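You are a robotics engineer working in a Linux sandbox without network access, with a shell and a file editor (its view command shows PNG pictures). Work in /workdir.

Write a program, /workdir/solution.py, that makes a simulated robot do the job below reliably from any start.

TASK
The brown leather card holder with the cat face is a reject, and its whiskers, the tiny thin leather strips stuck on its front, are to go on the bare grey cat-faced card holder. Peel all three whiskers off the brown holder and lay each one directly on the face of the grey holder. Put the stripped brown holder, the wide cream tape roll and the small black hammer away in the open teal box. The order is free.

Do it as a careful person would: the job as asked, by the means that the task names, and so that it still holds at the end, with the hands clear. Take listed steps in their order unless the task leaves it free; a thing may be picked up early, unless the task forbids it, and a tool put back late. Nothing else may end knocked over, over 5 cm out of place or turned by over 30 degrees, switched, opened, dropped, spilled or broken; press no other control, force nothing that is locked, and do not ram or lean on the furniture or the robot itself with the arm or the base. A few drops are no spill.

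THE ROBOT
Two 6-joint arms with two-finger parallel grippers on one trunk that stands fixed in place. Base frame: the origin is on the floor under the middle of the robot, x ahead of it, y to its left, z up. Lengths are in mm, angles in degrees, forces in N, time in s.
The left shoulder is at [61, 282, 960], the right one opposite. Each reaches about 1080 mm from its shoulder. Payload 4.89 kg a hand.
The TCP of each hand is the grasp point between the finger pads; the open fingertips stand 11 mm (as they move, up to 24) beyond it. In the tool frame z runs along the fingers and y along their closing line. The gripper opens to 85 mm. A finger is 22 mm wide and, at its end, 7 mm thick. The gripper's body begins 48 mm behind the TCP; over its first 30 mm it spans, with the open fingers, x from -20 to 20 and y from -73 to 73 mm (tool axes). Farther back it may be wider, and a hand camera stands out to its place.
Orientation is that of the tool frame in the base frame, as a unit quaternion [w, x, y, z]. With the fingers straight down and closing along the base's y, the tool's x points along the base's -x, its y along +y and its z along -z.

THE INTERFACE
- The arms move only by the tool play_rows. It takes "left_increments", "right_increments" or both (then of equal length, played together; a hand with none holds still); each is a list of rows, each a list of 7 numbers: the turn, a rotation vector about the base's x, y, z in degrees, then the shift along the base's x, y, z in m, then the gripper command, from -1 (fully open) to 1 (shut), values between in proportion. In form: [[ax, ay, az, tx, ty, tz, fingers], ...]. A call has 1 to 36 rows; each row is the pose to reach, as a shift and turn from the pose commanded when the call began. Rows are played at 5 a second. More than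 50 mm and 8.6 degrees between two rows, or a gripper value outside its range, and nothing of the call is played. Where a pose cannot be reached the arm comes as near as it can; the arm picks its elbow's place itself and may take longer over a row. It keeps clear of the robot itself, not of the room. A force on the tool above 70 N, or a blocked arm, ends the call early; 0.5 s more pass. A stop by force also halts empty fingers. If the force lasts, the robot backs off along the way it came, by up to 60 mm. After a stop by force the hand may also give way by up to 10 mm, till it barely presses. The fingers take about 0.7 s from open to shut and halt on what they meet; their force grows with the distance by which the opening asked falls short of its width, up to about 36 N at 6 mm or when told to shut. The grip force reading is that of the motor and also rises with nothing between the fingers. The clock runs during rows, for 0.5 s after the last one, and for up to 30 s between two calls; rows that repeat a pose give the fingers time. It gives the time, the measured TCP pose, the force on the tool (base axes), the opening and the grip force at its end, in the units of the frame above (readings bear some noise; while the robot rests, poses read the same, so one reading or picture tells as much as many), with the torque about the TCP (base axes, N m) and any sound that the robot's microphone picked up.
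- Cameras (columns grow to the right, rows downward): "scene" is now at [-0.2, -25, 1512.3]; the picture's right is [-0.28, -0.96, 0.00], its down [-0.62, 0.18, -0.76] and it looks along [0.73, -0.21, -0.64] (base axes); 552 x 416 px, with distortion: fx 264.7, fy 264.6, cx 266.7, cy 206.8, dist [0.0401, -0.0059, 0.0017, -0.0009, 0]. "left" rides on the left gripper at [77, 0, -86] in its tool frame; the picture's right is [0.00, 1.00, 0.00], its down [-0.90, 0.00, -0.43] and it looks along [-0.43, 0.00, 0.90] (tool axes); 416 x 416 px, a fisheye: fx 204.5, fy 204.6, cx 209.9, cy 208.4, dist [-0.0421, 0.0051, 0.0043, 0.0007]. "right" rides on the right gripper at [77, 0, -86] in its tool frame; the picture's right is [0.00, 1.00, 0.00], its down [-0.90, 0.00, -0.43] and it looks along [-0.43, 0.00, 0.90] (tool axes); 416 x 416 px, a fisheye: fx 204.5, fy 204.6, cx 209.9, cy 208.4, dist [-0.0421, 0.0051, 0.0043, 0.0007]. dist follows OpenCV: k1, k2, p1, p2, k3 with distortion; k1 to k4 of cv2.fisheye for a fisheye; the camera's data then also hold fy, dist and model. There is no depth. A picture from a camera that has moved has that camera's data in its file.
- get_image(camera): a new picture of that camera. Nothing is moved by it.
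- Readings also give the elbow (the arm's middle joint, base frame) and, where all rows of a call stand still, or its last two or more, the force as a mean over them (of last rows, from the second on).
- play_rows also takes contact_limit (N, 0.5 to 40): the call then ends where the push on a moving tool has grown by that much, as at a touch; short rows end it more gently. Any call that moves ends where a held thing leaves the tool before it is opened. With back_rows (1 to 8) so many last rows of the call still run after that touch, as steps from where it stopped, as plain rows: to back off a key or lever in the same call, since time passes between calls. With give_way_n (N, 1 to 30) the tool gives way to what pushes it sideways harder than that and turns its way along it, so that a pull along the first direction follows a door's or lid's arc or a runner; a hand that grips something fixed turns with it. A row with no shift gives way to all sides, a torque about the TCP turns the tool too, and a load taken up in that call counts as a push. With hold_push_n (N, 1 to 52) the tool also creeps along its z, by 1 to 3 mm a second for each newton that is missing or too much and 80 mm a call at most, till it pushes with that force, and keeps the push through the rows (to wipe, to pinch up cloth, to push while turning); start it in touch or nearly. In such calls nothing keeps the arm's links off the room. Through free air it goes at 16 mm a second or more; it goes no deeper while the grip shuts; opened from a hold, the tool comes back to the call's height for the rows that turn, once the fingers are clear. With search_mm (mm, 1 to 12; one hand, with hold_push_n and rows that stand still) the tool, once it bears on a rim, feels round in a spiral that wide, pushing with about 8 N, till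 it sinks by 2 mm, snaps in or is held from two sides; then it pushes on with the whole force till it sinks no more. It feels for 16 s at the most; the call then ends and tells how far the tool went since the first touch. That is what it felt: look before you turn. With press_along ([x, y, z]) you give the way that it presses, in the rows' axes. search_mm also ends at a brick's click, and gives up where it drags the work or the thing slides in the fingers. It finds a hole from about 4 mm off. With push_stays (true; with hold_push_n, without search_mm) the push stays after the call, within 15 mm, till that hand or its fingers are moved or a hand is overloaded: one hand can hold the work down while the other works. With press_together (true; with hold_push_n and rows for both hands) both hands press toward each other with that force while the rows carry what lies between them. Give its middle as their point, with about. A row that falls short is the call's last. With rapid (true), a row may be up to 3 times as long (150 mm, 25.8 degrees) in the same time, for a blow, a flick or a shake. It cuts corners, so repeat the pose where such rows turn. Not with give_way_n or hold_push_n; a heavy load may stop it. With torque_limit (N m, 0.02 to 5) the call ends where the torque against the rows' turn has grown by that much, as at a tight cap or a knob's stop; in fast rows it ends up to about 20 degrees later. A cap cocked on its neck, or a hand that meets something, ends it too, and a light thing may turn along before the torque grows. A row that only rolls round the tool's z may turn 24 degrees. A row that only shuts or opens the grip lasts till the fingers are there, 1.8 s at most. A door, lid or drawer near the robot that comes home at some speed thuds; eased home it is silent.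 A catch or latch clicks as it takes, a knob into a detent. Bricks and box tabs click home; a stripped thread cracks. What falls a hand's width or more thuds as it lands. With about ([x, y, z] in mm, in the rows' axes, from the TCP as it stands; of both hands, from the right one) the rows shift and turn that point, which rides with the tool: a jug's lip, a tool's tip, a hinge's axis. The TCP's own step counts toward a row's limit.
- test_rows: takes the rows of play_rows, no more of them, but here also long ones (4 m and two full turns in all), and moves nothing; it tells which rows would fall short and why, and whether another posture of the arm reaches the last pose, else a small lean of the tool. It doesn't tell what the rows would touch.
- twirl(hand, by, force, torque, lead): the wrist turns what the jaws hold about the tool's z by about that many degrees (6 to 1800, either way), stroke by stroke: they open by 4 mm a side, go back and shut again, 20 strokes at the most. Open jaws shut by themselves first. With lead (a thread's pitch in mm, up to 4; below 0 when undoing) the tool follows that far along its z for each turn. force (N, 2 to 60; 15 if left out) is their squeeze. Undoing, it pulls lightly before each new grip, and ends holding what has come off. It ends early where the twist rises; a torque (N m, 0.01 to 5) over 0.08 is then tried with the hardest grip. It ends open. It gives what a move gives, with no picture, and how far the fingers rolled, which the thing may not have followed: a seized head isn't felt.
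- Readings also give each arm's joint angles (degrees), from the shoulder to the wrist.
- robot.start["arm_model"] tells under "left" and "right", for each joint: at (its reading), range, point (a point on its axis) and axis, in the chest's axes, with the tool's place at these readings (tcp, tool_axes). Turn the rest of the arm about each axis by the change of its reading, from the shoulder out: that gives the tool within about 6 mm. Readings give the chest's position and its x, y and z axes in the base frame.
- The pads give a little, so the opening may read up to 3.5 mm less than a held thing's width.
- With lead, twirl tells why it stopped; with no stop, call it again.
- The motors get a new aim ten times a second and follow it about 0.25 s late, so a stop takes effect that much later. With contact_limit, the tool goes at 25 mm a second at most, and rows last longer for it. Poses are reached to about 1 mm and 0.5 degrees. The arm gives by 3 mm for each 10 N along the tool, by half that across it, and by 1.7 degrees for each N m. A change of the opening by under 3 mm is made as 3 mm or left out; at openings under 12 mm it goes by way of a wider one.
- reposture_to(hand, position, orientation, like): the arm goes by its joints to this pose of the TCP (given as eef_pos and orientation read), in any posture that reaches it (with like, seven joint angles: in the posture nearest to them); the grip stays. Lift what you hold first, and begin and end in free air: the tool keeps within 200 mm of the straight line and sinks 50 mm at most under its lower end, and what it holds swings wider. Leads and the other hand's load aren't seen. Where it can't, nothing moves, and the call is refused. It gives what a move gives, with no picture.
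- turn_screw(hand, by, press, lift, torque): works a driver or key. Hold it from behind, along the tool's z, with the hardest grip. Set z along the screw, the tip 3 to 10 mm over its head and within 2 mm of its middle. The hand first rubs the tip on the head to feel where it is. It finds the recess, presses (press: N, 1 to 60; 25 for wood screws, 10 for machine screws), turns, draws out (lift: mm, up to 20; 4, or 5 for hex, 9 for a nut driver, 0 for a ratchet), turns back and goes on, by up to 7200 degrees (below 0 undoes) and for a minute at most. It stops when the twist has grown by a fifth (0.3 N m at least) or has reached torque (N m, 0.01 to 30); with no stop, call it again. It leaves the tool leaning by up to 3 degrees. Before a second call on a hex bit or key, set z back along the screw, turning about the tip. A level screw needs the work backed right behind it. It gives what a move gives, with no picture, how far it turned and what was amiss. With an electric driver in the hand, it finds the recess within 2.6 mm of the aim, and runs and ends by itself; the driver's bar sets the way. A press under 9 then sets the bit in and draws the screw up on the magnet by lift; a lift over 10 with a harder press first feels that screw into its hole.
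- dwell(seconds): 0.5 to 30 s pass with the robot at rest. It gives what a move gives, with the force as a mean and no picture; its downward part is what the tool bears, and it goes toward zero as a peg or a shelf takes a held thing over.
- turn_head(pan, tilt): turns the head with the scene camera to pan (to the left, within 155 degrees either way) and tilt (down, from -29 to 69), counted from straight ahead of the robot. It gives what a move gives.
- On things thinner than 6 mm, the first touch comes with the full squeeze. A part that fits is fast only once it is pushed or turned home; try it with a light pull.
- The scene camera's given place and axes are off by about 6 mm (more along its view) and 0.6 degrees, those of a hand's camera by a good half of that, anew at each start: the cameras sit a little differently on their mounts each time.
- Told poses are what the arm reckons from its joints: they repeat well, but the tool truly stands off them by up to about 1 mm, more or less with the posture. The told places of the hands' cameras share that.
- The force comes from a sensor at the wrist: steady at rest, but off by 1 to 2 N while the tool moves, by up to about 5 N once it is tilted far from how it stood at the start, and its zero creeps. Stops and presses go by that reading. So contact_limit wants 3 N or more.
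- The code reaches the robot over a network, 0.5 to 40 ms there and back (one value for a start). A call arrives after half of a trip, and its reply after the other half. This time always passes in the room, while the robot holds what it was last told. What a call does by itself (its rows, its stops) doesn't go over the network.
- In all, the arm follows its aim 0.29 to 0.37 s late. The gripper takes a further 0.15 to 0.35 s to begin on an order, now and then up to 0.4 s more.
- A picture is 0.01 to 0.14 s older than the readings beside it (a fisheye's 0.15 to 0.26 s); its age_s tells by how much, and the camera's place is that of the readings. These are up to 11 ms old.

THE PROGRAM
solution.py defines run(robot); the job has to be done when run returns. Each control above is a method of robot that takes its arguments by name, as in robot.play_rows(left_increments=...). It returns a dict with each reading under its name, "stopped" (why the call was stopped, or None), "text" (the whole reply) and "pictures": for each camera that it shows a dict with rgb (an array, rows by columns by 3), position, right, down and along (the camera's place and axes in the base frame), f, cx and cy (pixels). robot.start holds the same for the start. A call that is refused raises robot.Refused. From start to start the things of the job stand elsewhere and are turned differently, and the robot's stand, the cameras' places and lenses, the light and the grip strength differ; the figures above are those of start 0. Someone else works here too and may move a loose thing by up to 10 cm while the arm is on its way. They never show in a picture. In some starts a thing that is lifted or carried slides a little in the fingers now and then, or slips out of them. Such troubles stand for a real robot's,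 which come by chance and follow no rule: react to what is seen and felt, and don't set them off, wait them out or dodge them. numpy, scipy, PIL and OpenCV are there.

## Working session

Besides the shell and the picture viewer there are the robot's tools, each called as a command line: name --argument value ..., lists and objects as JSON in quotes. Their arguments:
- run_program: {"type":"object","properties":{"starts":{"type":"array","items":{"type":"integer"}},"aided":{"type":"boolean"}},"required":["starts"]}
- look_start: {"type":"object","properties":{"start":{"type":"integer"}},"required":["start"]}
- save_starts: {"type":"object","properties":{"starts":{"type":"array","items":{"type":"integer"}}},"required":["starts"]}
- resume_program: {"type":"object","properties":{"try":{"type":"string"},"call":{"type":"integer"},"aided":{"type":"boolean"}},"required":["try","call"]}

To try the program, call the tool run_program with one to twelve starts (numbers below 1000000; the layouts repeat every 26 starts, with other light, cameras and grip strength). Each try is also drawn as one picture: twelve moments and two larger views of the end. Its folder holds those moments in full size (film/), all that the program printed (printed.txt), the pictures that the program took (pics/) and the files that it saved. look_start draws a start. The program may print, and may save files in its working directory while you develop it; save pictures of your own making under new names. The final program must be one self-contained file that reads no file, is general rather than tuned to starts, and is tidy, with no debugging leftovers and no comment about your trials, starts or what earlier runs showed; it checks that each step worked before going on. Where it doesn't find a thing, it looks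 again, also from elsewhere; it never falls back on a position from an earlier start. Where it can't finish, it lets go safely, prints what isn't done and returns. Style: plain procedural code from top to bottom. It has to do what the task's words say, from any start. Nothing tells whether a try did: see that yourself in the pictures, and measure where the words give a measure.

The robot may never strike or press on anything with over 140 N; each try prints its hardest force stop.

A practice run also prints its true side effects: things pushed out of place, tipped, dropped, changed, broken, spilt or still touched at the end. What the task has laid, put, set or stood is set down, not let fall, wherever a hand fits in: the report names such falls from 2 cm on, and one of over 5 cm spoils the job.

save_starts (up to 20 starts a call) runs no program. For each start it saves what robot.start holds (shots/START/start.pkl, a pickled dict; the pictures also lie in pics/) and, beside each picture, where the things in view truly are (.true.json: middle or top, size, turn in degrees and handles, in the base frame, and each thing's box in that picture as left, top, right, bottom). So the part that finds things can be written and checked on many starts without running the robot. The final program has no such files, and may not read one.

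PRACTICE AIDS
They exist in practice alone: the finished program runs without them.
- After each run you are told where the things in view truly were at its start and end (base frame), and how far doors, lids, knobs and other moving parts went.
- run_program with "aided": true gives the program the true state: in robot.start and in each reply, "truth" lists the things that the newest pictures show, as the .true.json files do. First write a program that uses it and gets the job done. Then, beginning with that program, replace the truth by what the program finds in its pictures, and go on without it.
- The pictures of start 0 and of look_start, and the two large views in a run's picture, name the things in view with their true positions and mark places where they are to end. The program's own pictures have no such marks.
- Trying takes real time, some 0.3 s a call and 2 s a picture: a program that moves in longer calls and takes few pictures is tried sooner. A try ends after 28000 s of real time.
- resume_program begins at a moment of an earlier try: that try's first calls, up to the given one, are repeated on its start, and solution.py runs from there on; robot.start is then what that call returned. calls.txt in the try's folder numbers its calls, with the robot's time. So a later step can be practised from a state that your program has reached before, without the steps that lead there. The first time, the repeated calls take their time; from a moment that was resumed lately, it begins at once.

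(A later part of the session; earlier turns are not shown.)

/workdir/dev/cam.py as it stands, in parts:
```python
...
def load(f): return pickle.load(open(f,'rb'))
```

```bash
cd /workdir; R=$(ls -d runs/* | tail -1); grep -v 'cat card\|nose' $R/printed.txt | sed 's/\.0\b//g; s/move left//; s/\[26, 5, 3\]//; s/\[102, 75, 7\]//; s/stopped in row/stop/; s/the force on the tool changed.*ks//' | cut -c1-150 | head -150
```

```text
 [609. 114. 857.] -> [608.2, 113.9, 857.3] F [-0.2, 0.3, -0.4] w 85.2 0 None t 2.1
 [609. 114. 817.] -> [609.4, 114.4, 816.9] F [-0.3, 0.5, 0.1] w 85.2 0 None t 3.7
    crooked brown whisker [615, 82, 756]  3 0 [754, 758]
    brown whisker [593, 134, 756]  -67 0 [754, 758]
    brown whisker [579, 120, 756]  157 0 [754, 758]
    brown cat holder [609, 114, 753]  -45 0 [750, 757]
TRY 2 0 crooked brown whisker
 [615.  82. 796.] -> [615.2, 81.8, 795.9] F [-0.7, 0.6, -0.6] w 14.5 0.1 None t 5.4
 [615.  82. 783.] -> [615.4, 81.8, 783.1] F [-0.6, 0, -0.4] w 14.5 0 None t 6.3
 [615.  82. 771.] -> [615.2, 81.8, 778.1] F [-0.4, 0.2, 0.6] w 14.5 0.1 stop 8 (left hand): the force on the tool changed by as much as was asked; the
    push [615.3, 81.8, 778] [-0.7, 0.3, 2.5] [-0.01, -0.06, 0.02] 14.5 0
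None
    shut [615.3, 81.9, 777.9] [0, -0.1, 2.5] [-0.03, 0.04, 0.03] 3.6 31.6
    crooked brown whisker [615, 82, 755]  5 4 [753, 758]
    brown whisker [593, 133, 756]  -67 0 [754, 758]
    brown whisker [579, 119, 756]  157 0 [754, 758]
    brown cat holder [609, 114, 753]  -45 0 [750, 757]
 [615.3  81.9 782.9] -> [615.5, 81.8, 781.8] F [-0.3, 0.2, 0] w 3.6 31.5 None t 16.4
 [615.5  81.8 791.8] -> [615, 82, 792.3] F [-0.5, 0, -0.3] w 3.6 31.5 None t 19.5
    crooked brown whisker [615, 82, 770]  5 4 [767, 772]
    brown whisker [593, 133, 756]  -67 0 [754, 758]
    brown whisker [579, 119, 756]  157 0 [754, 758]
    brown cat holder [609, 114, 753]  -45 0 [750, 757]
PEELED
 [615.   82.  822.3] -> [614.8, 82.2, 821.8] F [0, 0.1, -0.4] w 3.6 31.7 None t 20.4
 [694.3  -5.1 817. ] -> [694.4, -5.3, 817.5] F [-0.4, 0.6, 0.2] w 3.6 31.1 None t 22.8
    crooked brown whisker [695, -5, 795]  -58 4 [792, 798]
    brown whisker [593, 133, 756]  -67 0 [754, 758]
    brown whisker [579, 119, 756]  157 0 [754, 758]
 [694.3  -5.1 787. ] -> [694.2, -5.1, 786.9] F [0.3, 0.2, 0.2] w 3.6 31 None t 23.7
 [694.3  -5.1 772. ] -> [694.5, -5.4, 778.9] F [0, 0.5, 0.5] w 3.6 31.7 stop 12 (left hand): the force on the tool changed by as much as was asked; th
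 [694.5  -5.4 778.9] -> [694.4, -5.4, 778.9] F [-0.1, 0.5, -0.3] w 13.9 0.1 None t 28.7
 [694.4  -5.4 808.9] -> [694.4, -5.3, 808.7] F [0, 0.2, -0.7] w 13.9 0.1 None t 31.1
    crooked brown whisker [695, -5, 756]  -58 0 [754, 757]
    brown whisker [593, 133, 756]  -67 0 [754, 758]
    brown whisker [579, 119, 756]  157 0 [754, 758]
 [609. 114. 817.] -> [608.8, 114, 816.8] F [0.1, 0, -0.7] w 84.8 0.1 None t 34
    brown whisker [593, 133, 756]  -67 0 [754, 758]
    brown whisker [579, 119, 756]  157 0 [754, 758]
    brown cat holder [609, 114, 753]  -45 0 [750, 757]
TRY 5 0 brown whisker
 [593. 133. 796.] -> [593.6, 133, 795.7] F [0, 0.5, -0.1] w 13.9 0 None t 37.4
 [593. 133. 783.] -> [592.6, 133.5, 783.5] F [-0.3, -0.5, 0] w 13.9 0 None t 38.3
 [593. 133. 771.] -> [592.6, 133.6, 778.7] F [-0.5, 0.2, 0.9] w 13.9 0.1 stop 9 (left hand): the force on the tool changed by as much as was asked; th
    push [592.7, 133.2, 778.4] [-0.7, 2.1, 4.1] [0.01, -0.03, 0.04] 13.9 0.6
None
    shut [593.2, 133.1, 777.9] [0.6, 2.4, 5] [-0.09, -0.04, 0] 3.2 30.7
    brown whisker [594, 133, 756]  -67 3 [754, 758]
    brown whisker [580, 119, 756]  158 0 [754, 758]
    brown cat holder [610, 114, 753]  -44 0 [750, 757]
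 [593.2 133.1 782.9] -> [592.2, 133.3, 780.9] F [-0.3, 0.6, -0.4] w 3.2 30.6 None t 48.2
 [592.2 133.3 790.9] -> [592.3, 133.2, 790.9] F [-0.5, 0.2, -0.3] w 3.2 30.5 None t 51.3
    brown whisker [593, 133, 769]  -67 6 [766, 771]
    brown whisker [579, 119, 756]  158 0 [754, 758]
    brown cat holder [609, 114, 753]  -44 0 [750, 757]
PEELED
 [592.3 133.2 820.9] -> [592.5, 133.5, 821.1] F [-0.4, 0, -0.9] w 3.2 30.1 None t 52.3
 [725.2 -33.2 817. ] -> [725.1, -33.6, 817.3] F [-0.4, 0.1, -0.3] w 3.2 31.2 None t 54
    crooked brown whisker [695, -5, 756]  -58 0 [754, 757]
    brown whisker [726, -34, 795]  -60 6 [793, 797]
    brown whisker [579, 119, 756]  158 0 [754, 758]
 [725.2 -33.2 787. ] -> [725.3, -33.6, 786.7] F [-0.4, 0.1, -0.3] w 3.2 30.6 None t 54.9
 [725.2 -33.2 772. ] -> [725.4, -32.8, 778.5] F [-0.1, 0, 0.6] w 3.2 31.3 stop 12 (left hand): the force on the tool changed by as much as was asked; 
 [725.4 -32.8 778.5] -> [725.4, -32.8, 778.6] F [-0.2, 0.2, 0.1] w 13.9 0.1 None t 60
 [725.4 -32.8 808.6] -> [725, -32.6, 808] F [0, -0.2, -0.1] w 13.9 0.1 None t 62.3
    crooked brown whisker [694, -5, 756]  -58 0 [754, 757]
    brown whisker [725, -33, 756]  -60 0 [754, 757]
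    brown whisker [579, 119, 756]  158 0 [754, 758]
 [609. 114. 817.] -> [609.1, 114.1, 817.5] F [0.1, 0.1, -0.1] w 85.2 0 None t 65.3
    brown whisker [579, 119, 756]  158 0 [754, 758]
    brown cat holder [609, 114, 753]  -44 0 [750, 757]
TRY 2 9 brown whisker
 [570.7 122.4 796. ] -> [571, 122.1, 796.1] F [0.3, 0.1, 0] w 14.5 0.1 None t 67.5
 [570.7 122.4 783. ] -> [570.3, 122.3, 783] F [-0.3, 0.3, -0.3] w 14.5 0 None t 68.4
 [570.7 122.4 771. ] -> [570.4, 122.3, 778.1] F [-0.3, 0.2, 1.1] w 14.5 0 stop 9 (left hand): the force on the tool changed by as much as was asked; t
    push [570.4, 122.3, 778] [-0.4, 0.2, 3] [0.01, -0.02, 0.02] 14.5 0
None
    shut [570.3, 122.4, 778.6] [-1.3, 0.3, 4.5] [0.03, -0.05, 0] 3.2 30.3
    brown cat holder [609, 113, 753]  -45 0 [750, 757]
 [570.3 122.4 783.6] -> [570.3, 122.3, 782.3] F [0.1, -0.5, -0.3] w 3.2 30.2 None t 78.2
 [570.3 122.3 792.3] -> [570.5, 122.2, 792.4] F [-0.1, -0.3, -0.5] w 3.2 29.9 None t 81.3
    crooked brown whisker [694, -5, 756]  -58 0 [754, 757]
    brown cat holder [609, 113, 753]  -45 0 [750, 757]
PEELED
 [570.5 122.2 822.4] -> [570.5, 122.2, 822.3] F [-0.1, 0.7, -0.3] w 3.2 30.4 None t 82.3
 [714.8   7.2 817. ] -> [714.7, 7.1, 817] F [0, 0.2, -0.2] w 3.2 30.5 None t 84
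    crooked brown whisker [694, -5, 756]  -58 0 [754, 757]
 [714.8   7.2 787. ] -> [714.8, 7.3, 787.1] F [-0.5, 0.6, -0.2] w 3.2 30.3 None t 85
 [714.8   7.2 772. ] -> [715, 7.2, 778.9] F [0.2, 0.2, 0.8] w 3.2 30.1 stop 12 (left hand): the force on the tool changed by as much as was asked; the
 [715.    7.2 778.9] -> [714.9, 7.2, 779.3] F [0, 0.3, 1.2] w 13.9 0 None t 90
 [714.9   7.2 809.3] -> [715.1, 7.1, 808.4] F [0, -0.4, -1] w 13.9 0.1 None t 92.3
    crooked brown whisker [696, -4, 756]  -58 0 [754, 757]
    brown whisker [724, 2, 756]  137 0 [754, 757]
 [609. 114. 817.] -> [608.3, 114.2, 817.9] F [0.2, 0.2, -0.6] w 85.2 0.1 None t 95.3
    brown cat holder [609, 113, 753]  -45 0 [750, 757]
```

```bash
cd /workdir; cat > dev/p1_head.py <<'EOF'
"""Moves the three whiskers from the brown card holder to the grey one, then puts
the brown holder, the tape roll and the hammer into the teal box.

Lengths are in mm and angles in degrees. A pose is a 4 x 4 matrix in the base frame.
"""
import itertools

import cv2
import numpy as np
from scipy.optimize import least_squares
from scipy.spatial.transform import Rotation

# The bench and the things on it.
BENCH = 750.0                    # height of the bench top
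FACE = 4.5                       # a card holder's face over the bench
HOLDER_LENGTH, HOLDER_WIDTH = 102.0, 75.0
WHISKER_LENGTH = 26.0
TAPE_OUTER, TAPE_INNER, TAPE_HEIGHT = 44.0, 38.5, 19.0
HAMMER_LENGTH, HEAD_LENGTH, HEAD_THICKNESS = 160.0, 55.0, 17.0
BOX_INNER, BOX_OUTER, BOX_FLOOR, BOX_RIM = 62.0, 65.5, 4.0, 97.0

# The arms: an elbow arm with an offset wrist.
HANDS = ("right", "left")
SIDE = {"left": 1.0, "right": -1.0}
SHOULDER = {"left": np.array([60.0, 420.0, 960.0]), "right": np.array([60.0, -420.0, 960.0])}
WRIST_ASIDE, WRIST_AHEAD, WRIST_TO_TCP = 133.3, 99.7, 242.1
STRETCH_MIN, STRETCH_MAX, TWIST_MAX = 150.0, 806.0, 171.0
CAMERA_IN_TOOL = np.array([77.0, 0.0, -86.0])
OPEN = 85.0
TRAVEL = BENCH + 170.0           # TCP height at which an empty hand clears everything nearby

UP = np.array([0.0, 0.0, 1.0])
now = {}                         # the robot, its last reading and what is known so far


class Trouble(Exception):
    """A step that could not be carried out."""


# ---------------------------------------------------------------- poses

def shift(x=0.0, y=0.0, z=0.0):
    pose = np.eye(4)
    pose[:3, 3] = x, y, z
    return pose


def turn(axis, angle):
    pose = np.eye(4)
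    i, j = {"x": (1, 2), "y": (2, 0), "z": (0, 1)}[axis]
    c, s = np.cos(np.radians(angle)), np.sin(np.radians(angle))
    pose[i, i], pose[i, j], pose[j, i], pose[j, j] = c, -s, s, c
    return pose


def on_bench(x, y, yaw):
    return shift(x, y, BENCH) @ turn("z", yaw)


def yaw_of(pose):
    return np.degrees(np.arctan2(pose[1, 0], pose[0, 0]))


def pointing_down(yaw, pitch=0.0, roll=0.0):
    """Fingers down, the camera behind them as seen along yaw; pitch swings the fingers ahead."""
    return turn("z", yaw) @ turn("x", roll) @ turn("y", 180.0 - pitch)


def raised(pose, height):
    return shift(z=height) @ pose


def at_height(pose, z):
    return raised(pose, z - pose[2, 3])


def carry(poses, points):
    """Points given in the frame of each pose, in the frame that the poses are given in."""
    return points @ np.swapaxes(poses[..., :3, :3], -1, -2) + poses[..., None, :3, 3]


def unit(vectors):
    return vectors / np.linalg.norm(vectors, axis=-1, keepdims=True)


def apart(a, b):
    return np.linalg.norm(a[:2, 3] - b[:2, 3])


def tilt_of(poses):
    return np.degrees(np.arccos(np.clip(-poses[..., 2, 2], -1.0, 1.0)))


# ---------------------------------------------------------------- the arm's shape

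def wrist_axis(hand, position, along):
    """The axis of the last joint but one, and how far the arm is stretched to reach it."""
    wrist = position - WRIST_TO_TCP * along - SHOULDER[hand]
    radius = np.maximum(np.hypot(wrist[..., 0], wrist[..., 1]), WRIST_ASIDE)
    heading = np.arctan2(wrist[..., 1], wrist[..., 0]) + SIDE[hand] * np.arcsin(WRIST_ASIDE / radius)
    across = np.stack([-np.sin(heading), np.cos(heading), 0.0 * heading], -1)
    axis = unit(np.cross(along, across))
    return axis, np.linalg.norm(wrist + SIDE[hand] * WRIST_ASIDE * across - WRIST_AHEAD * axis, axis=-1)


def posture(hand, poses):
    """The arm's stretch and the twist of its last joint at these tool poses."""
    along, ahead = poses[..., :3, 2], -poses[..., :3, 0]
    axis, stretch = wrist_axis(hand, poses[..., :3, 3], along)
    sine = np.sum(np.cross(ahead, axis) * along, -1)
    return stretch, np.degrees(np.arctan2(sine, np.sum(ahead * axis, -1)))


def reachable(hand, poses, spare=0.0):
    stretch, twist = posture(hand, poses)
    return (stretch > STRETCH_MIN + spare) & (stretch < STRETCH_MAX - spare) & (np.abs(twist) < TWIST_MAX - spare / 2)


def fingertip(width):
    """How far the fingertips stand beyond the TCP at this opening."""
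    return np.sqrt(57.5 ** 2 - (width / 2 - 5.7) ** 2) - 33.0


def hand_outline(width):
    """Points on the outside of the fingers, the gripper's body and the camera, in the tool frame."""
    tip, half = fingertip(width), width / 2
    elbow = (14.0, 62.0 + width * 0.08, -64.0 - width * 0.28)
    finger = [(11.0, half + 7.5, tip), (11.0, half + 13.0, tip - 34.0), (14.0, half + 31.5, tip - 50.0), elbow,
              (14.0, 55.0, -100.0)]
    link = [(20.0, half + 10.0, tip - 42.0), (20.0, 20.0, -66.0), (30.0, 38.0, -66.0), (32.0, 32.0, -240.0)]
    points = []
    for chain in (finger, link):
        for a, b in zip(chain, chain[1:]):
            points += list(np.linspace(a, b, 6))
    points = [p * (sx, sy, 1) for p in points for sx in (1, -1) for sy in (1, -1)]
    for along in (0.0, 0.35):
        points += [CAMERA_IN_TOOL * (1 - along, 1, 1) + corner
                   for corner in itertools.product((-16, 16), (-22, 22), (-30, 10))]
    return np.unique(np.round(points, 1), axis=0)


# ---------------------------------------------------------------- moving

def note(reading):
    now["reading"] = reading
    return reading


def tool(hand):
    """The measured pose of a hand's TCP."""
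    w, x, y, z = now["reading"][hand + "_orientation"]
    pose = shift(*now["reading"][hand + "_eef_pos"])
    pose[:3, :3] = Rotation.from_quat([x, y, z, w]).as_matrix()
    return pose


def opening(hand):
    return now["reading"][hand + "_width"]


def play(hand, poses, **options):
    """Plays one call's worth of poses; returns why it stopped, or None."""
    start = now["aim"][hand]
    grip = float(np.clip(1.0 - 2.0 * now["width"][hand] / OPEN, -1.0, 1.0))
    rows = []
    for pose in poses:
        spin = Rotation.from_matrix(pose[:3, :3] @ start[:3, :3].T).as_rotvec(degrees=True)
        rows.append([*spin.tolist(), *((pose[:3, 3] - start[:3, 3]) / 1000.0).tolist(), grip])
    reading = note(now["robot"].play_rows(**{hand + "_increments": rows}, **options))
    astray = np.linalg.norm(tool(hand)[:3, 3] - poses[-1][:3, 3]) > 4.0
    now["aim"][hand] = tool(hand) if reading["stopped"] or astray or "hold_push_n" in options else poses[-1]
    return reading["stopped"]


def way_between(hand, start, goal):
    """Closely spaced poses along a straight line; a long turn keeps within the last joint's range."""
    t = np.linspace(0.0, 1.0, 400)[:, None]
    poses = np.tile(np.eye(4), (len(t), 1, 1))
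    poses[:, :3, 3] = (1 - t) * start[:3, 3] + t * goal[:3, 3]
    first, last = posture(hand, start)[1], posture(hand, goal)[1]
    if abs(last - first) < 45.0:
        spin = Rotation.from_matrix(goal[:3, :3] @ start[:3, :3].T).as_rotvec()
        poses[:, :3, :3] = Rotation.from_rotvec(t * spin).as_matrix() @ start[:3, :3]
    else:
        along = unit((1 - t) * start[:3, 2] + t * goal[:3, 2])
        axis = wrist_axis(hand, poses[:, :3, 3], along)[0]
        twist = np.radians((1 - t) * first + t * last)
        back = -(np.cos(twist) * axis + np.sin(twist) * np.cross(axis, along))
        poses[:, :3, :3] = np.stack([back, np.cross(along, back), along], -1)
    return poses


def go(hand, *goals, width=None, step=40.0, settle=0, **options):
    """Moves through the goals, at most step mm a row; returns why it stopped, or None."""
    if width is not None:
        now["width"][hand] = width
    rows, start = [], now["aim"][hand]
    for goal in goals:
        poses = way_between(hand, start, goal)
        spins = Rotation.from_matrix(poses[1:, :3, :3] @ np.swapaxes(poses[:-1, :3, :3], 1, 2)).magnitude()
        lengths = np.linalg.norm(np.diff(poses[:, :3, 3], axis=0), axis=1)
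        effort = np.cumsum(np.maximum(np.degrees(spins) / 7.5, lengths / step) + 1e-9)
        marks = np.linspace(0.0, effort[-1], int(np.ceil(effort[-1])) + 1)[1:-1]
        rows += list(poses[np.searchsorted(effort, marks) + 1]) + [goal]
        start = goal
    rows += [start] * settle
    for part in np.array_split(np.array(rows), int(np.ceil(len(rows) / 22))):
        stopped = play(hand, part, **options)
        if stopped:
            return stopped
    return None


def set_fingers(hand, width):
    now["width"][hand] = width
    return play(hand, [now["aim"][hand]] * 6)


def touch(hand, goal, step=1.5, force=3.0):
    """Moves slowly towards the goal; tells whether it met something on the way."""
    return go(hand, goal, step=step, contact_limit=force) is not None


def press(hand, force):
    play(hand, [now["aim"][hand]] * 5, hold_push_n=force)
EOF
cat > dev/t_kin.py <<'EOF'
exec(open('dev/p1_head.py').read())
import pickle
for f in 'abcdef':
    s=pickle.load(open(f'runs/005_start0/{f}.pkl','rb'))['state'];note(s)
    for h in HANDS:
        st,tw=posture(h,tool(h)); e=np.degrees(np.arccos((st**2-425**2-392.2**2)/(2*425*392.2)))
        if h=='left' or f=='a':print(h,round(e,1),round(tw,1),s[h+'_joint angles'])
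print(fingertip(85),fingertip(14),fingertip(0),hand_outline(20).shape)
a=shift(600,0,900)@pointing_down(150,20);b=shift(700,-200,950)@pointing_down(-120,-10,10)
w=way_between('right',a,b);print(np.abs(w[0]-a).max(),np.abs(w[-1]-b).max(),posture('right',w[::50])[1]); print(pointing_down(0,30))
EOF
python3 dev/t_kin.py
```

```text
right 92.2 -8.7 [8.7, 9.1, 0.0, 92.2, 101.3, 90.0, 8.7]
left 79.6 132.5 [28.5, 47.8, 0.0, 79.8, 97.4, 129.3, 132.4]
left 74.9 134.8 [30.6, 50.1, 0.0, 75.0, 93.5, 128.3, 134.7]
left 84.3 130.1 [26.4, 45.7, 0.0, 84.4, 101.6, 130.3, 130.0]
left 112.6 -18.0 [15.1, 45.0, 0.0, 112.6, 199.7, 72.4, -18.1]
left 119.5 -19.8 [13.3, 42.7, 0.0, 119.5, 203.8, 71.6, -19.8]
left 114.9 -28.4 [12.6, 37.0, 0.0, 115.0, 178.0, 74.9, -28.5]
11.181557238286658 24.485302469413867 24.216780755299403 (164, 3)
1.1102230246251565e-16 3.3306690738754696e-16 [130.67661659  98.4832056   66.28979461  34.09638362   1.90297263
 -30.29043836 -62.48384935 -94.67726034]
[[-0.8660254  0.         0.5        0.       ]
 [ 0.         1.         0.         0.       ]
 [-0.5        0.        -0.8660254  0.       ]
 [ 0.         0.         0.         1.       ]]
```

```bash
cd /workdir; cat > dev/p3_plan.py <<'EOF'


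# ---------------------------------------------------------------- ways to take and to place

def resting(pose, points, z):
    """The pose, raised or lowered until the lowest of its points lies at height z."""
    return raised(pose, z - carry(pose, points)[:, 2].min())


def pad_corners(width):
    return np.array([(x, y * (width / 2 + 7.5), fingertip(width)) for x in (-11, 11) for y in (-1, 1)])


def pinch(x, y, yaw, pitch, roll, width, z):
    """A tool pose whose fingertips reach down to height z with their lowest stretch at (x, y)."""
    pose = pointing_down(yaw, pitch, roll)
    lowest = np.array([np.clip(pitch / 15.0, -1.0, 1.0) * 7.0, 0.0, fingertip(width)])
    pose[:2, 3] = np.array([x, y]) - (pose[:3, :3] @ lowest)[:2]
    return resting(pose, pad_corners(width), z)


def holder_ways():
    """The holder is taken across its width at an ear and let in with its other end first."""
    body = np.array([(x * 51.0, y * 37.5, z) for x in (-1, 1) for y in (-1, 1) for z in (0.0, FACE)])
    grasps, places = [], []
    for end, flip, pitch in itertools.product((0, 180), (0, 180), range(0, 56, 11)):
        grasp = turn("z", end) @ pinch(-41.0, 0.0, flip, -pitch if flip else pitch, 0.0, HOLDER_WIDTH, 0.6)
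        grasps.append((grasp, 0.2 * pitch + 5.0 * (flip == 0), end))
    for end, side, slope, ahead in itertools.product((0, 180), range(0, 360, 90), range(30, 66, 4), (-8, 0, 8, 16)):
        place = resting(turn("z", side) @ shift(ahead) @ turn("y", slope) @ turn("z", end), body, BOX_FLOOR)
        places.append((place, 1.5 * slope, end))
    return dict(body=body, grasps=grasps, places=places, wide=OPEN, held=(69.0, 79.0), free=OPEN, on_top=0.0)


def tape_ways():
    """The roll is taken by its wall and let in with its other side first."""
    angles = np.radians(np.arange(0, 360, 15))
    body = np.array([(TAPE_OUTER * np.cos(a), TAPE_OUTER * np.sin(a), z) for a in angles for z in (0.0, TAPE_HEIGHT)])
    wall = (TAPE_OUTER + TAPE_INNER) / 2
    grasps, places = [], []
    for around in range(0, 360, 30):
        for flip, pitch in itertools.product((0, 180), (-30, -15, 0, 15, 30)):
            grasp = turn("z", around) @ pinch(0.0, wall, flip, pitch, 0.0, 6.0, 7.0 - abs(pitch) / 15.0)
            grasps.append((grasp, 0.4 * abs(pitch), around))
        for side, slope, x, y in itertools.product(range(0, 360, 45), (6, 12, 18, 24), (-10, 0, 10), (-10, 0, 10)):
            place = shift(x, y) @ turn("z", side) @ turn("x", slope) @ turn("z", -around)
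            places.append((resting(place, body, BOX_FLOOR + FACE), 1.0 * slope, around))
    return dict(body=body, grasps=grasps, places=places, wide=22.0, held=(2.0, 12.0), free=16.0, on_top=8.0)


def hammer_ways():
    """The hammer is longer than the box: it goes in head first and leans from corner to corner."""
    half, radius = HAMMER_LENGTH / 2, HEAD_THICKNESS / 2
    body = np.array([(x - half + radius, y * HEAD_LENGTH / 2, z + radius) for y in (-1, 1)
                     for x, z in ((radius, 0), (-radius, 0), (0, radius), (0, -radius))]
                    + [(x, y, 1.0) for x in np.linspace(-60.0, half, 15) for y in (-7.0, 7.0)])
    grasps, places = [], []
    for flip, pitch, roll in itertools.product((0, 180), range(-45, 46, 15), (-12, 0, 12)):
        grasp = pinch(-15.0, 0.0, flip, pitch, roll, 14.0, 1.0)
        grasps.append((grasp, 0.4 * abs(pitch) + 1.5 * abs(roll), 0))
    for corner, slope, gap in itertools.product(range(45, 360, 90), (35, 40, 45, 52), (46.0, 54.0)):
        place = turn("z", corner) @ shift(gap - BOX_INNER * 2 ** 0.5) @ turn("y", -slope) @ shift(half - radius, 0, -radius)
        places.append((resting(place, body, BOX_FLOOR), 1.0 * slope + gap, 0))
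    return dict(body=body, grasps=grasps, places=places, wide=38.0, held=(7.0, 20.0), free=28.0, on_top=32.0)


def room_inside(poses, points):
    """How far points that enter the box stay from its walls; the poses are in the box's frame."""
    spots = carry(poses, points)
    return np.maximum(BOX_INNER - np.abs(spots[..., :2]).max(-1), spots[..., 2] - BOX_RIM).min(-1)


def room_outside(poses, points, box):
    """How far the points stay from the outside of the box."""
    spots = carry(np.linalg.inv(box) @ poses, points)
    return np.maximum(np.abs(spots[..., :2]).max(-1) - BOX_OUTER, spots[..., 2] - BOX_RIM).min(-1)


def over_box(drops, places):
    """The tool poses from which the thing is let down: its lowest point clears the rim."""
    poses = drops.copy()
    poses[..., 2, 3] += BOX_RIM + 18.0
    return poses


def best_drop(hand, ways, grasp, key, box, spare):
    """The cheapest placement in the box for a thing held at this grasp, as cost, tool pose and thing's pose."""
    places = np.array([place for place, _, other in ways["places"] if other == key])
    costs = np.array([cost for _, cost, other in ways["places"] if other == key])
    drops = box @ places @ grasp
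    good = reachable(hand, drops, spare) & reachable(hand, over_box(drops, places), spare)
    places, drops, costs = places[good], drops[good], costs[good]
    if not len(places):
        return np.inf, None, None
    room = np.minimum(room_inside(places, ways["body"]), room_inside(places @ grasp, hand_outline(ways["free"])))
    costs = costs + 0.15 * tilt_of(drops) + 3.0 * np.maximum(8.0 - room, 0.0) + np.where(room < 3.5, np.inf, 0.0)
    best = np.argmin(costs)
    return costs[best], drops[best], box @ places[best]


def best_grasp(ways, thing, box, hands=HANDS):
    """The hand and the grasp that bring a thing into the box with the least tilting and the most room."""
    outline = hand_outline(ways["wide"])
    options = []
    for hand in hands:
        for grasp, cost, key in ways["grasps"]:
            pick = thing @ grasp
            if not (reachable(hand, pick, 6.0) and reachable(hand, at_height(pick, TRAVEL), 6.0)):
                continue
            spots = carry(pick, outline)
            if spots[outline[:, 2] < -30.0, 2].min() < BENCH + 22.0 or room_outside(pick, outline, box) < 8.0:
                continue
            cost += best_drop(hand, ways, grasp, key, box, 6.0)[0] + 6.0 * (hand != now.get("hand"))
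            options.append((cost, hand, grasp, key))
    cost, hand, grasp, key = min(options, key=lambda option: option[0], default=(np.inf, None, None, None))
    if not np.isfinite(cost):
        raise Trouble("neither arm can bring it into the box")
    return hand, grasp, key
EOF
cat > dev/t_plan.py <<'EOF'
exec(open('dev/p1_head.py').read());exec(open('dev/p3_plan.py').read())
import json,time
W={'brown cat holder':holder_ways(),'double-sided tape roll':tape_ways(),'small hammer':hammer_ways()}
for s in [0,3,6,8,10,19,20,21,22]:
    T={}
    for c in ['scene','left','right']:
        for t in json.load(open(f'shots/{s}/pics/000_{c}.true.json'))['things']:
            if 'centre' in t and 'yaw' in t:T[t['name']]=on_bench(*t['centre'][:2],t['yaw'])
    box=T.get('gift box',T['cat card holder']@turn('z',14)@shift(81,135))
    now['hand']='right'
    for n,w in W.items():
        t0=time.time()
        try:
            h,g,k=best_grasp(w,T[n],box);c,d,p=best_drop(h,w,g,k,box,0)
            pl=np.linalg.inv(box)@p
            print(s,n[:6],h,'pick tilt %.0f twist %.0f'%(tilt_of(g),posture(h,T[n]@g)[1]),'drop tilt %.0f twist %.0f'%(tilt_of(d),posture(h,d)[1]),'slope %.0f'%(180-tilt_of(p)),'room %.1f %.1f'%(room_inside(pl,w['body']),room_inside(pl@g,hand_outline(w['free']))),np.round(pl[:3,3]),'%.1fs'%(time.time()-t0))
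        except Trouble as e: print(s,n,e)
EOF
python3 dev/t_plan.py
```

```text
0 brown  right pick tilt 44 twist 83 drop tilt 6 twist -154 slope 38 room 13.8 6.5 [-0. -8. 35.] 0.2s
0 double left pick tilt 0 twist -36 drop tilt 18 twist -165 slope 18 room 14.9 10.2 [-0.  0. 22.] 1.0s
0 small  right pick tilt 30 twist -138 drop tilt 10 twist -21 slope 40 room 5.1 8.9 [13. 13. 50.] 0.1s
3 brown  right pick tilt 44 twist 50 drop tilt 6 twist 118 slope 38 room 13.8 6.5 [-8.  0. 35.] 0.2s
3 double right pick tilt 0 twist 40 drop tilt 6 twist -10 slope 6 room 6.7 4.1 [ 10. -10.  13.] 1.3s
3 small  right pick tilt 30 twist 140 drop tilt 10 twist -12 slope 40 room 5.1 8.9 [13. 13. 50.] 0.2s
6 brown  right pick tilt 44 twist 93 drop tilt 6 twist -146 slope 38 room 13.8 6.5 [ 0. -8. 35.] 0.2s
6 double right pick tilt 0 twist 20 drop tilt 18 twist -103 slope 18 room 14.9 10.2 [ 0.  0. 22.] 0.7s
6 small  right pick tilt 30 twist -112 drop tilt 10 twist -14 slope 40 room 5.1 8.9 [13. 13. 50.] 0.1s
8 brown  right pick tilt 44 twist 82 drop tilt 6 twist 114 slope 38 room 13.8 6.5 [-8. -0. 35.] 0.3s
8 double right pick tilt 0 twist 45 drop tilt 6 twist -17 slope 6 room 6.7 4.1 [ 10. -10.  13.] 1.6s
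8 small  right pick tilt 30 twist -130 drop tilt 10 twist -18 slope 40 room 5.1 8.9 [13. 13. 50.] 0.2s
10 brown  right pick tilt 44 twist 73 drop tilt 6 twist -160 slope 38 room 13.8 6.5 [ 0. -8. 35.] 0.2s
10 double right pick tilt 0 twist 37 drop tilt 18 twist -25 slope 18 room 14.9 10.2 [ 0.  0. 22.] 1.3s
10 small  right pick tilt 30 twist -154 drop tilt 10 twist -27 slope 40 room 5.1 8.9 [13. 13. 50.] 0.2s
19 brown  left pick tilt 44 twist 130 drop tilt 6 twist 144 slope 38 room 13.8 6.5 [-8.  0. 35.] 0.2s
19 double left pick tilt 0 twist 77 drop tilt 6 twist 11 slope 6 room 6.7 4.1 [ 10. -10.  13.] 1.1s
19 small hammer neither arm can bring it into the box
20 brown  right pick tilt 22 twist 99 drop tilt 32 twist 28 slope 54 room 20.4 6.5 [ 0. -8. 45.] 0.2s
20 double right pick tilt 30 twist 141 drop tilt 38 twist -143 slope 24 room 8.0 6.9 [ 0. 10. 26.] 0.3s
20 small hammer neither arm can bring it into the box
21 brown  right pick tilt 44 twist 76 drop tilt 6 twist 111 slope 38 room 13.8 6.5 [-8. -0. 35.] 0.3s
21 double right pick tilt 0 twist 41 drop tilt 6 twist -21 slope 6 room 6.7 4.1 [ 10. -10.  13.] 1.8s
21 small  right pick tilt 30 twist 110 drop tilt 10 twist -22 slope 40 room 5.1 8.9 [13. 13. 50.] 0.3s
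22 brown  left pick tilt 44 twist 142 drop tilt 6 twist 148 slope 38 room 13.8 6.5 [-8.  0. 35.] 0.2s
22 double left pick tilt 0 twist -39 drop tilt 18 twist -75 slope 18 room 14.9 10.2 [ 0.  0. 22.] 0.7s
22 small hammer neither arm can bring it into the box
```

```bash
cd /workdir; python3 - <<'EOF'
s=open('dev/p3_plan.py').read()
s=s.replace("""    for flip, pitch, roll in itertools.product((0, 180), range(-45, 46, 15), (-12, 0, 12)):
        grasp = pinch(-15.0, 0.0, flip, pitch, roll, 14.0, 1.0)
        grasps.append((grasp, 0.4 * abs(pitch) + 1.5 * abs(roll), 0))
""","""    for x, flip, pitch, roll in itertools.product((-20, -5, 10, 25), (0, 180), range(-40, 41, 10), (-12, 0, 12)):
        grasp = pinch(x, 0.0, flip, pitch, roll, 14.0, 1.0)
        grasps.append((grasp, 0.5 * (x + 20) + 0.5 * abs(pitch) + 2.0 * abs(roll), 0))
""")
open('dev/p3_plan.py','w').write(s)
EOF
python3 dev/t_plan.py | grep small
cat > dev/p4_truthjob.py <<'EOF'


import pickle
NAMES={'brown':'brown cat holder','grey':'cat card holder','tape':'double-sided tape roll','hammer':'small hammer','box':'gift box'}
def snap(cam,tag):
    r=now['robot'].get_image(camera=cam); now['n']=now.get('n',0)+1
    pickle.dump({'pic':r['pictures'][cam],'truth':r.get('truth'),'hand':cam,'tool':tool(cam) if cam in HANDS else None,'width':opening(cam) if cam in HANDS else None},open('%02d_%s.pkl'%(now['n'],tag),'wb'))
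    learn(r); return r
def learn(r):
    for t in r.get('truth') or []:
        for k,n in NAMES.items():
            if t['name']==n: now[k]=on_bench(*t.get('centre',t.get('top'))[:2],t['yaw'])
def show(r,*names):
    for t in r.get('truth') or []:
        if any(n in t['name'] for n in names): print('     ',t['name'],t.get('centre',t.get('top')),t.get('yaw'),t.get('tilt'),t.get('foot_top_z'))
def st(tag,h,stopped=None):
    r=now['reading'];print('  ',tag,r[h+'_eef_pos'],r[h+'_wrist_force'],r[h+'_wrist_torque'],r[h+'_width'],r[h+'_grip_force'],r['time_s'],(stopped or '')[:70] if not isinstance(stopped,bool) else stopped)
def within_reach(hand,pose):
    away=unit((pose[:3,3]-SHOULDER[hand])*(1,1,0))
    for d in range(0,500,10):
        for s in (-1,1):
            p=shift(*(s*d*away))@pose
            if STRETCH_MIN+30<posture(hand,p)[0]<STRETCH_MAX-15: return p
    return pose
def viewpoint(hand,target,height,yaw,pitch,back):
    pose=pointing_down(yaw,pitch)
    cam=(shift(target[0],target[1],BENCH+height)@turn('z',yaw)@shift(-back))[:3,3]
    pose[:3,3]=cam-pose[:3,:3]@CAMERA_IN_TOOL
    return within_reach(hand,pose)
def heading(hand,target):
    a=wrist_axis(hand,np.array([target[0],target[1],BENCH]),-UP)[0]
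    return np.degrees(np.arctan2(a[1],a[0]))
def park(hand):
    p=shift(530,SIDE[hand]*500,1150)@pointing_down(0)
    go(hand,at_height(now['aim'][hand],max(now['aim'][hand][2,3],TRAVEL)),p,width=OPEN)
def use(hand):
    if now.get('hand')==hand: return
    park([h for h in HANDS if h!=hand][0]); now['hand']=hand
    if hand not in now['calibrated']:
        now['calibrated'].add(hand)
        t=(now['brown']@shift(110,60))[:3,3]; h=heading(hand,t)
        for dy,pitch,back,hh in ((-80,0,20,280),(80,0,20,280),(0,25,110,240)):
            s=go(hand,viewpoint(hand,t,hh,h+dy,pitch,back),settle=2,width=OPEN); st('survey',hand,s); snap(hand,'survey')
def stow(name,ways):
    box=now['box']
    hand,grasp,key=best_grasp(ways,now[name],box); use(hand)
    print(name,hand,'pick tilt',tilt_of(grasp),np.round(grasp[:3,3]))
    t=now[name][:3,3]
    pick=now[name]@grasp
    go(hand,at_height(now['aim'][hand],max(TRAVEL,now['aim'][hand][2,3])),viewpoint(hand,t,230,yaw_of(pick)+180,0,20),settle=2,width=OPEN); snap(hand,name+'_view')
    pick=now[name]@grasp
    s=go(hand,at_height(pick,TRAVEL),raised(pick,50),settle=2,width=ways['wide']);st('hover',hand,s); snap(hand,name+'_hover')
    pick=now[name]@grasp
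    lift=fingertip(ways['wide'])-fingertip(ways['held'][0])
    go(hand,raised(pick,14),step=15); s=touch(hand,pick);st('down',hand,s)
    set_fingers(hand,0);st('shut',hand)
    s=go(hand,raised(now['aim'][hand],25),step=6,settle=2);st('lift',hand,s); r=snap(hand,name+'_lift');show(r,NAMES[name],'nose')
    note(now['robot'].dwell(seconds=0.5));st('weigh',hand)
    c,drop,place=best_drop(hand,ways,grasp,key,box,0)
    top=over_box(drop,None)
    s=go(hand,at_height(now['aim'][hand],top[2,3]),top,step=25,settle=2);st('top',hand,s); r=snap(hand,name+'_top');show(r,NAMES[name],'nose','box')
    print('planned',np.round(drop[:3,3],1),tilt_of(drop),np.round(place[:3,3],1),180-tilt_of(place))
    s=touch(hand,raised(drop,-4),step=4,force=3.0);st('in',hand,s); r=snap(hand,name+'_in');show(r,NAMES[name],'nose','box')
    set_fingers(hand,ways['free']);st('open',hand)
    s=go(hand,top,step=15);st('out',hand,s)
    s=go(hand,viewpoint(hand,box[:3,3],260,heading(hand,box[:3,3]),15,30),settle=2,width=OPEN); r=snap(hand,name+'_done');show(r,*NAMES.values(),'nose')
def run(robot):
    now.update(robot=robot,reading=robot.start,calibrated=set(),width={h:OPEN for h in HANDS})
    now['aim']={h:tool(h) for h in HANDS}
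    learn(robot.start)
    hand='right'; use(hand)
    B=now['brown']
    go(hand,at_height(now['aim'][hand],TRAVEL))
    for k,dy in enumerate((90,0,180,-90)):
        v=viewpoint(hand,B[:3,3],80,yaw_of(B)+dy,28,65)
        if not reachable(hand,v): print('skip',dy);continue
        s=go(hand,raised(now['aim'][hand],60) if k else now['aim'][hand],raised(v,60),v,settle=2);st('close',hand,s); r=snap(hand,'close%d'%dy)
    show(r,'whisk','nose','brown cat')
    go(hand,at_height(now['aim'][hand],TRAVEL))
    if 'box' not in now: go(hand,viewpoint(hand,(B@shift(250,130))[:3,3],280,0,10,30),settle=2);snap(hand,'boxview')
    for name,ways in (('brown',holder_ways()),('tape',tape_ways()),('hammer',hammer_ways())):
        try: stow(name,ways)
        except Trouble as e: print(name,e)
EOF
cat dev/p1_head.py dev/p3_plan.py dev/p4_truthjob.py > solution.py
```

```text
0 small  right pick tilt 30 twist -139 drop tilt 10 twist -21 slope 40 room 5.1 6.2 [13. 13. 50.] 0.5s
3 small  right pick tilt 30 twist 141 drop tilt 10 twist -12 slope 40 room 5.1 6.2 [13. 13. 50.] 0.5s
6 small  right pick tilt 30 twist -112 drop tilt 10 twist -14 slope 40 room 5.1 6.2 [13. 13. 50.] 0.2s
8 small  right pick tilt 30 twist -131 drop tilt 10 twist -18 slope 40 room 5.1 6.2 [13. 13. 50.] 0.5s
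10 small  right pick tilt 30 twist -155 drop tilt 10 twist -28 slope 40 room 5.1 6.2 [13. 13. 50.] 0.5s
19 small  right pick tilt 20 twist -132 drop tilt 20 twist -28 slope 40 room 5.1 8.2 [13. 13. 50.] 0.3s
20 small  right pick tilt 23 twist -155 drop tilt 33 twist -9 slope 52 room 8.3 13.0 [ 6.  6. 62.] 0.1s
21 small  right pick tilt 30 twist 110 drop tilt 10 twist -22 slope 40 room 5.1 6.2 [13. 13. 50.] 0.8s
22 small  right pick tilt 10 twist 49 drop tilt 30 twist 159 slope 40 room 5.1 11.3 [13. 13. 50.] 0.2s
```

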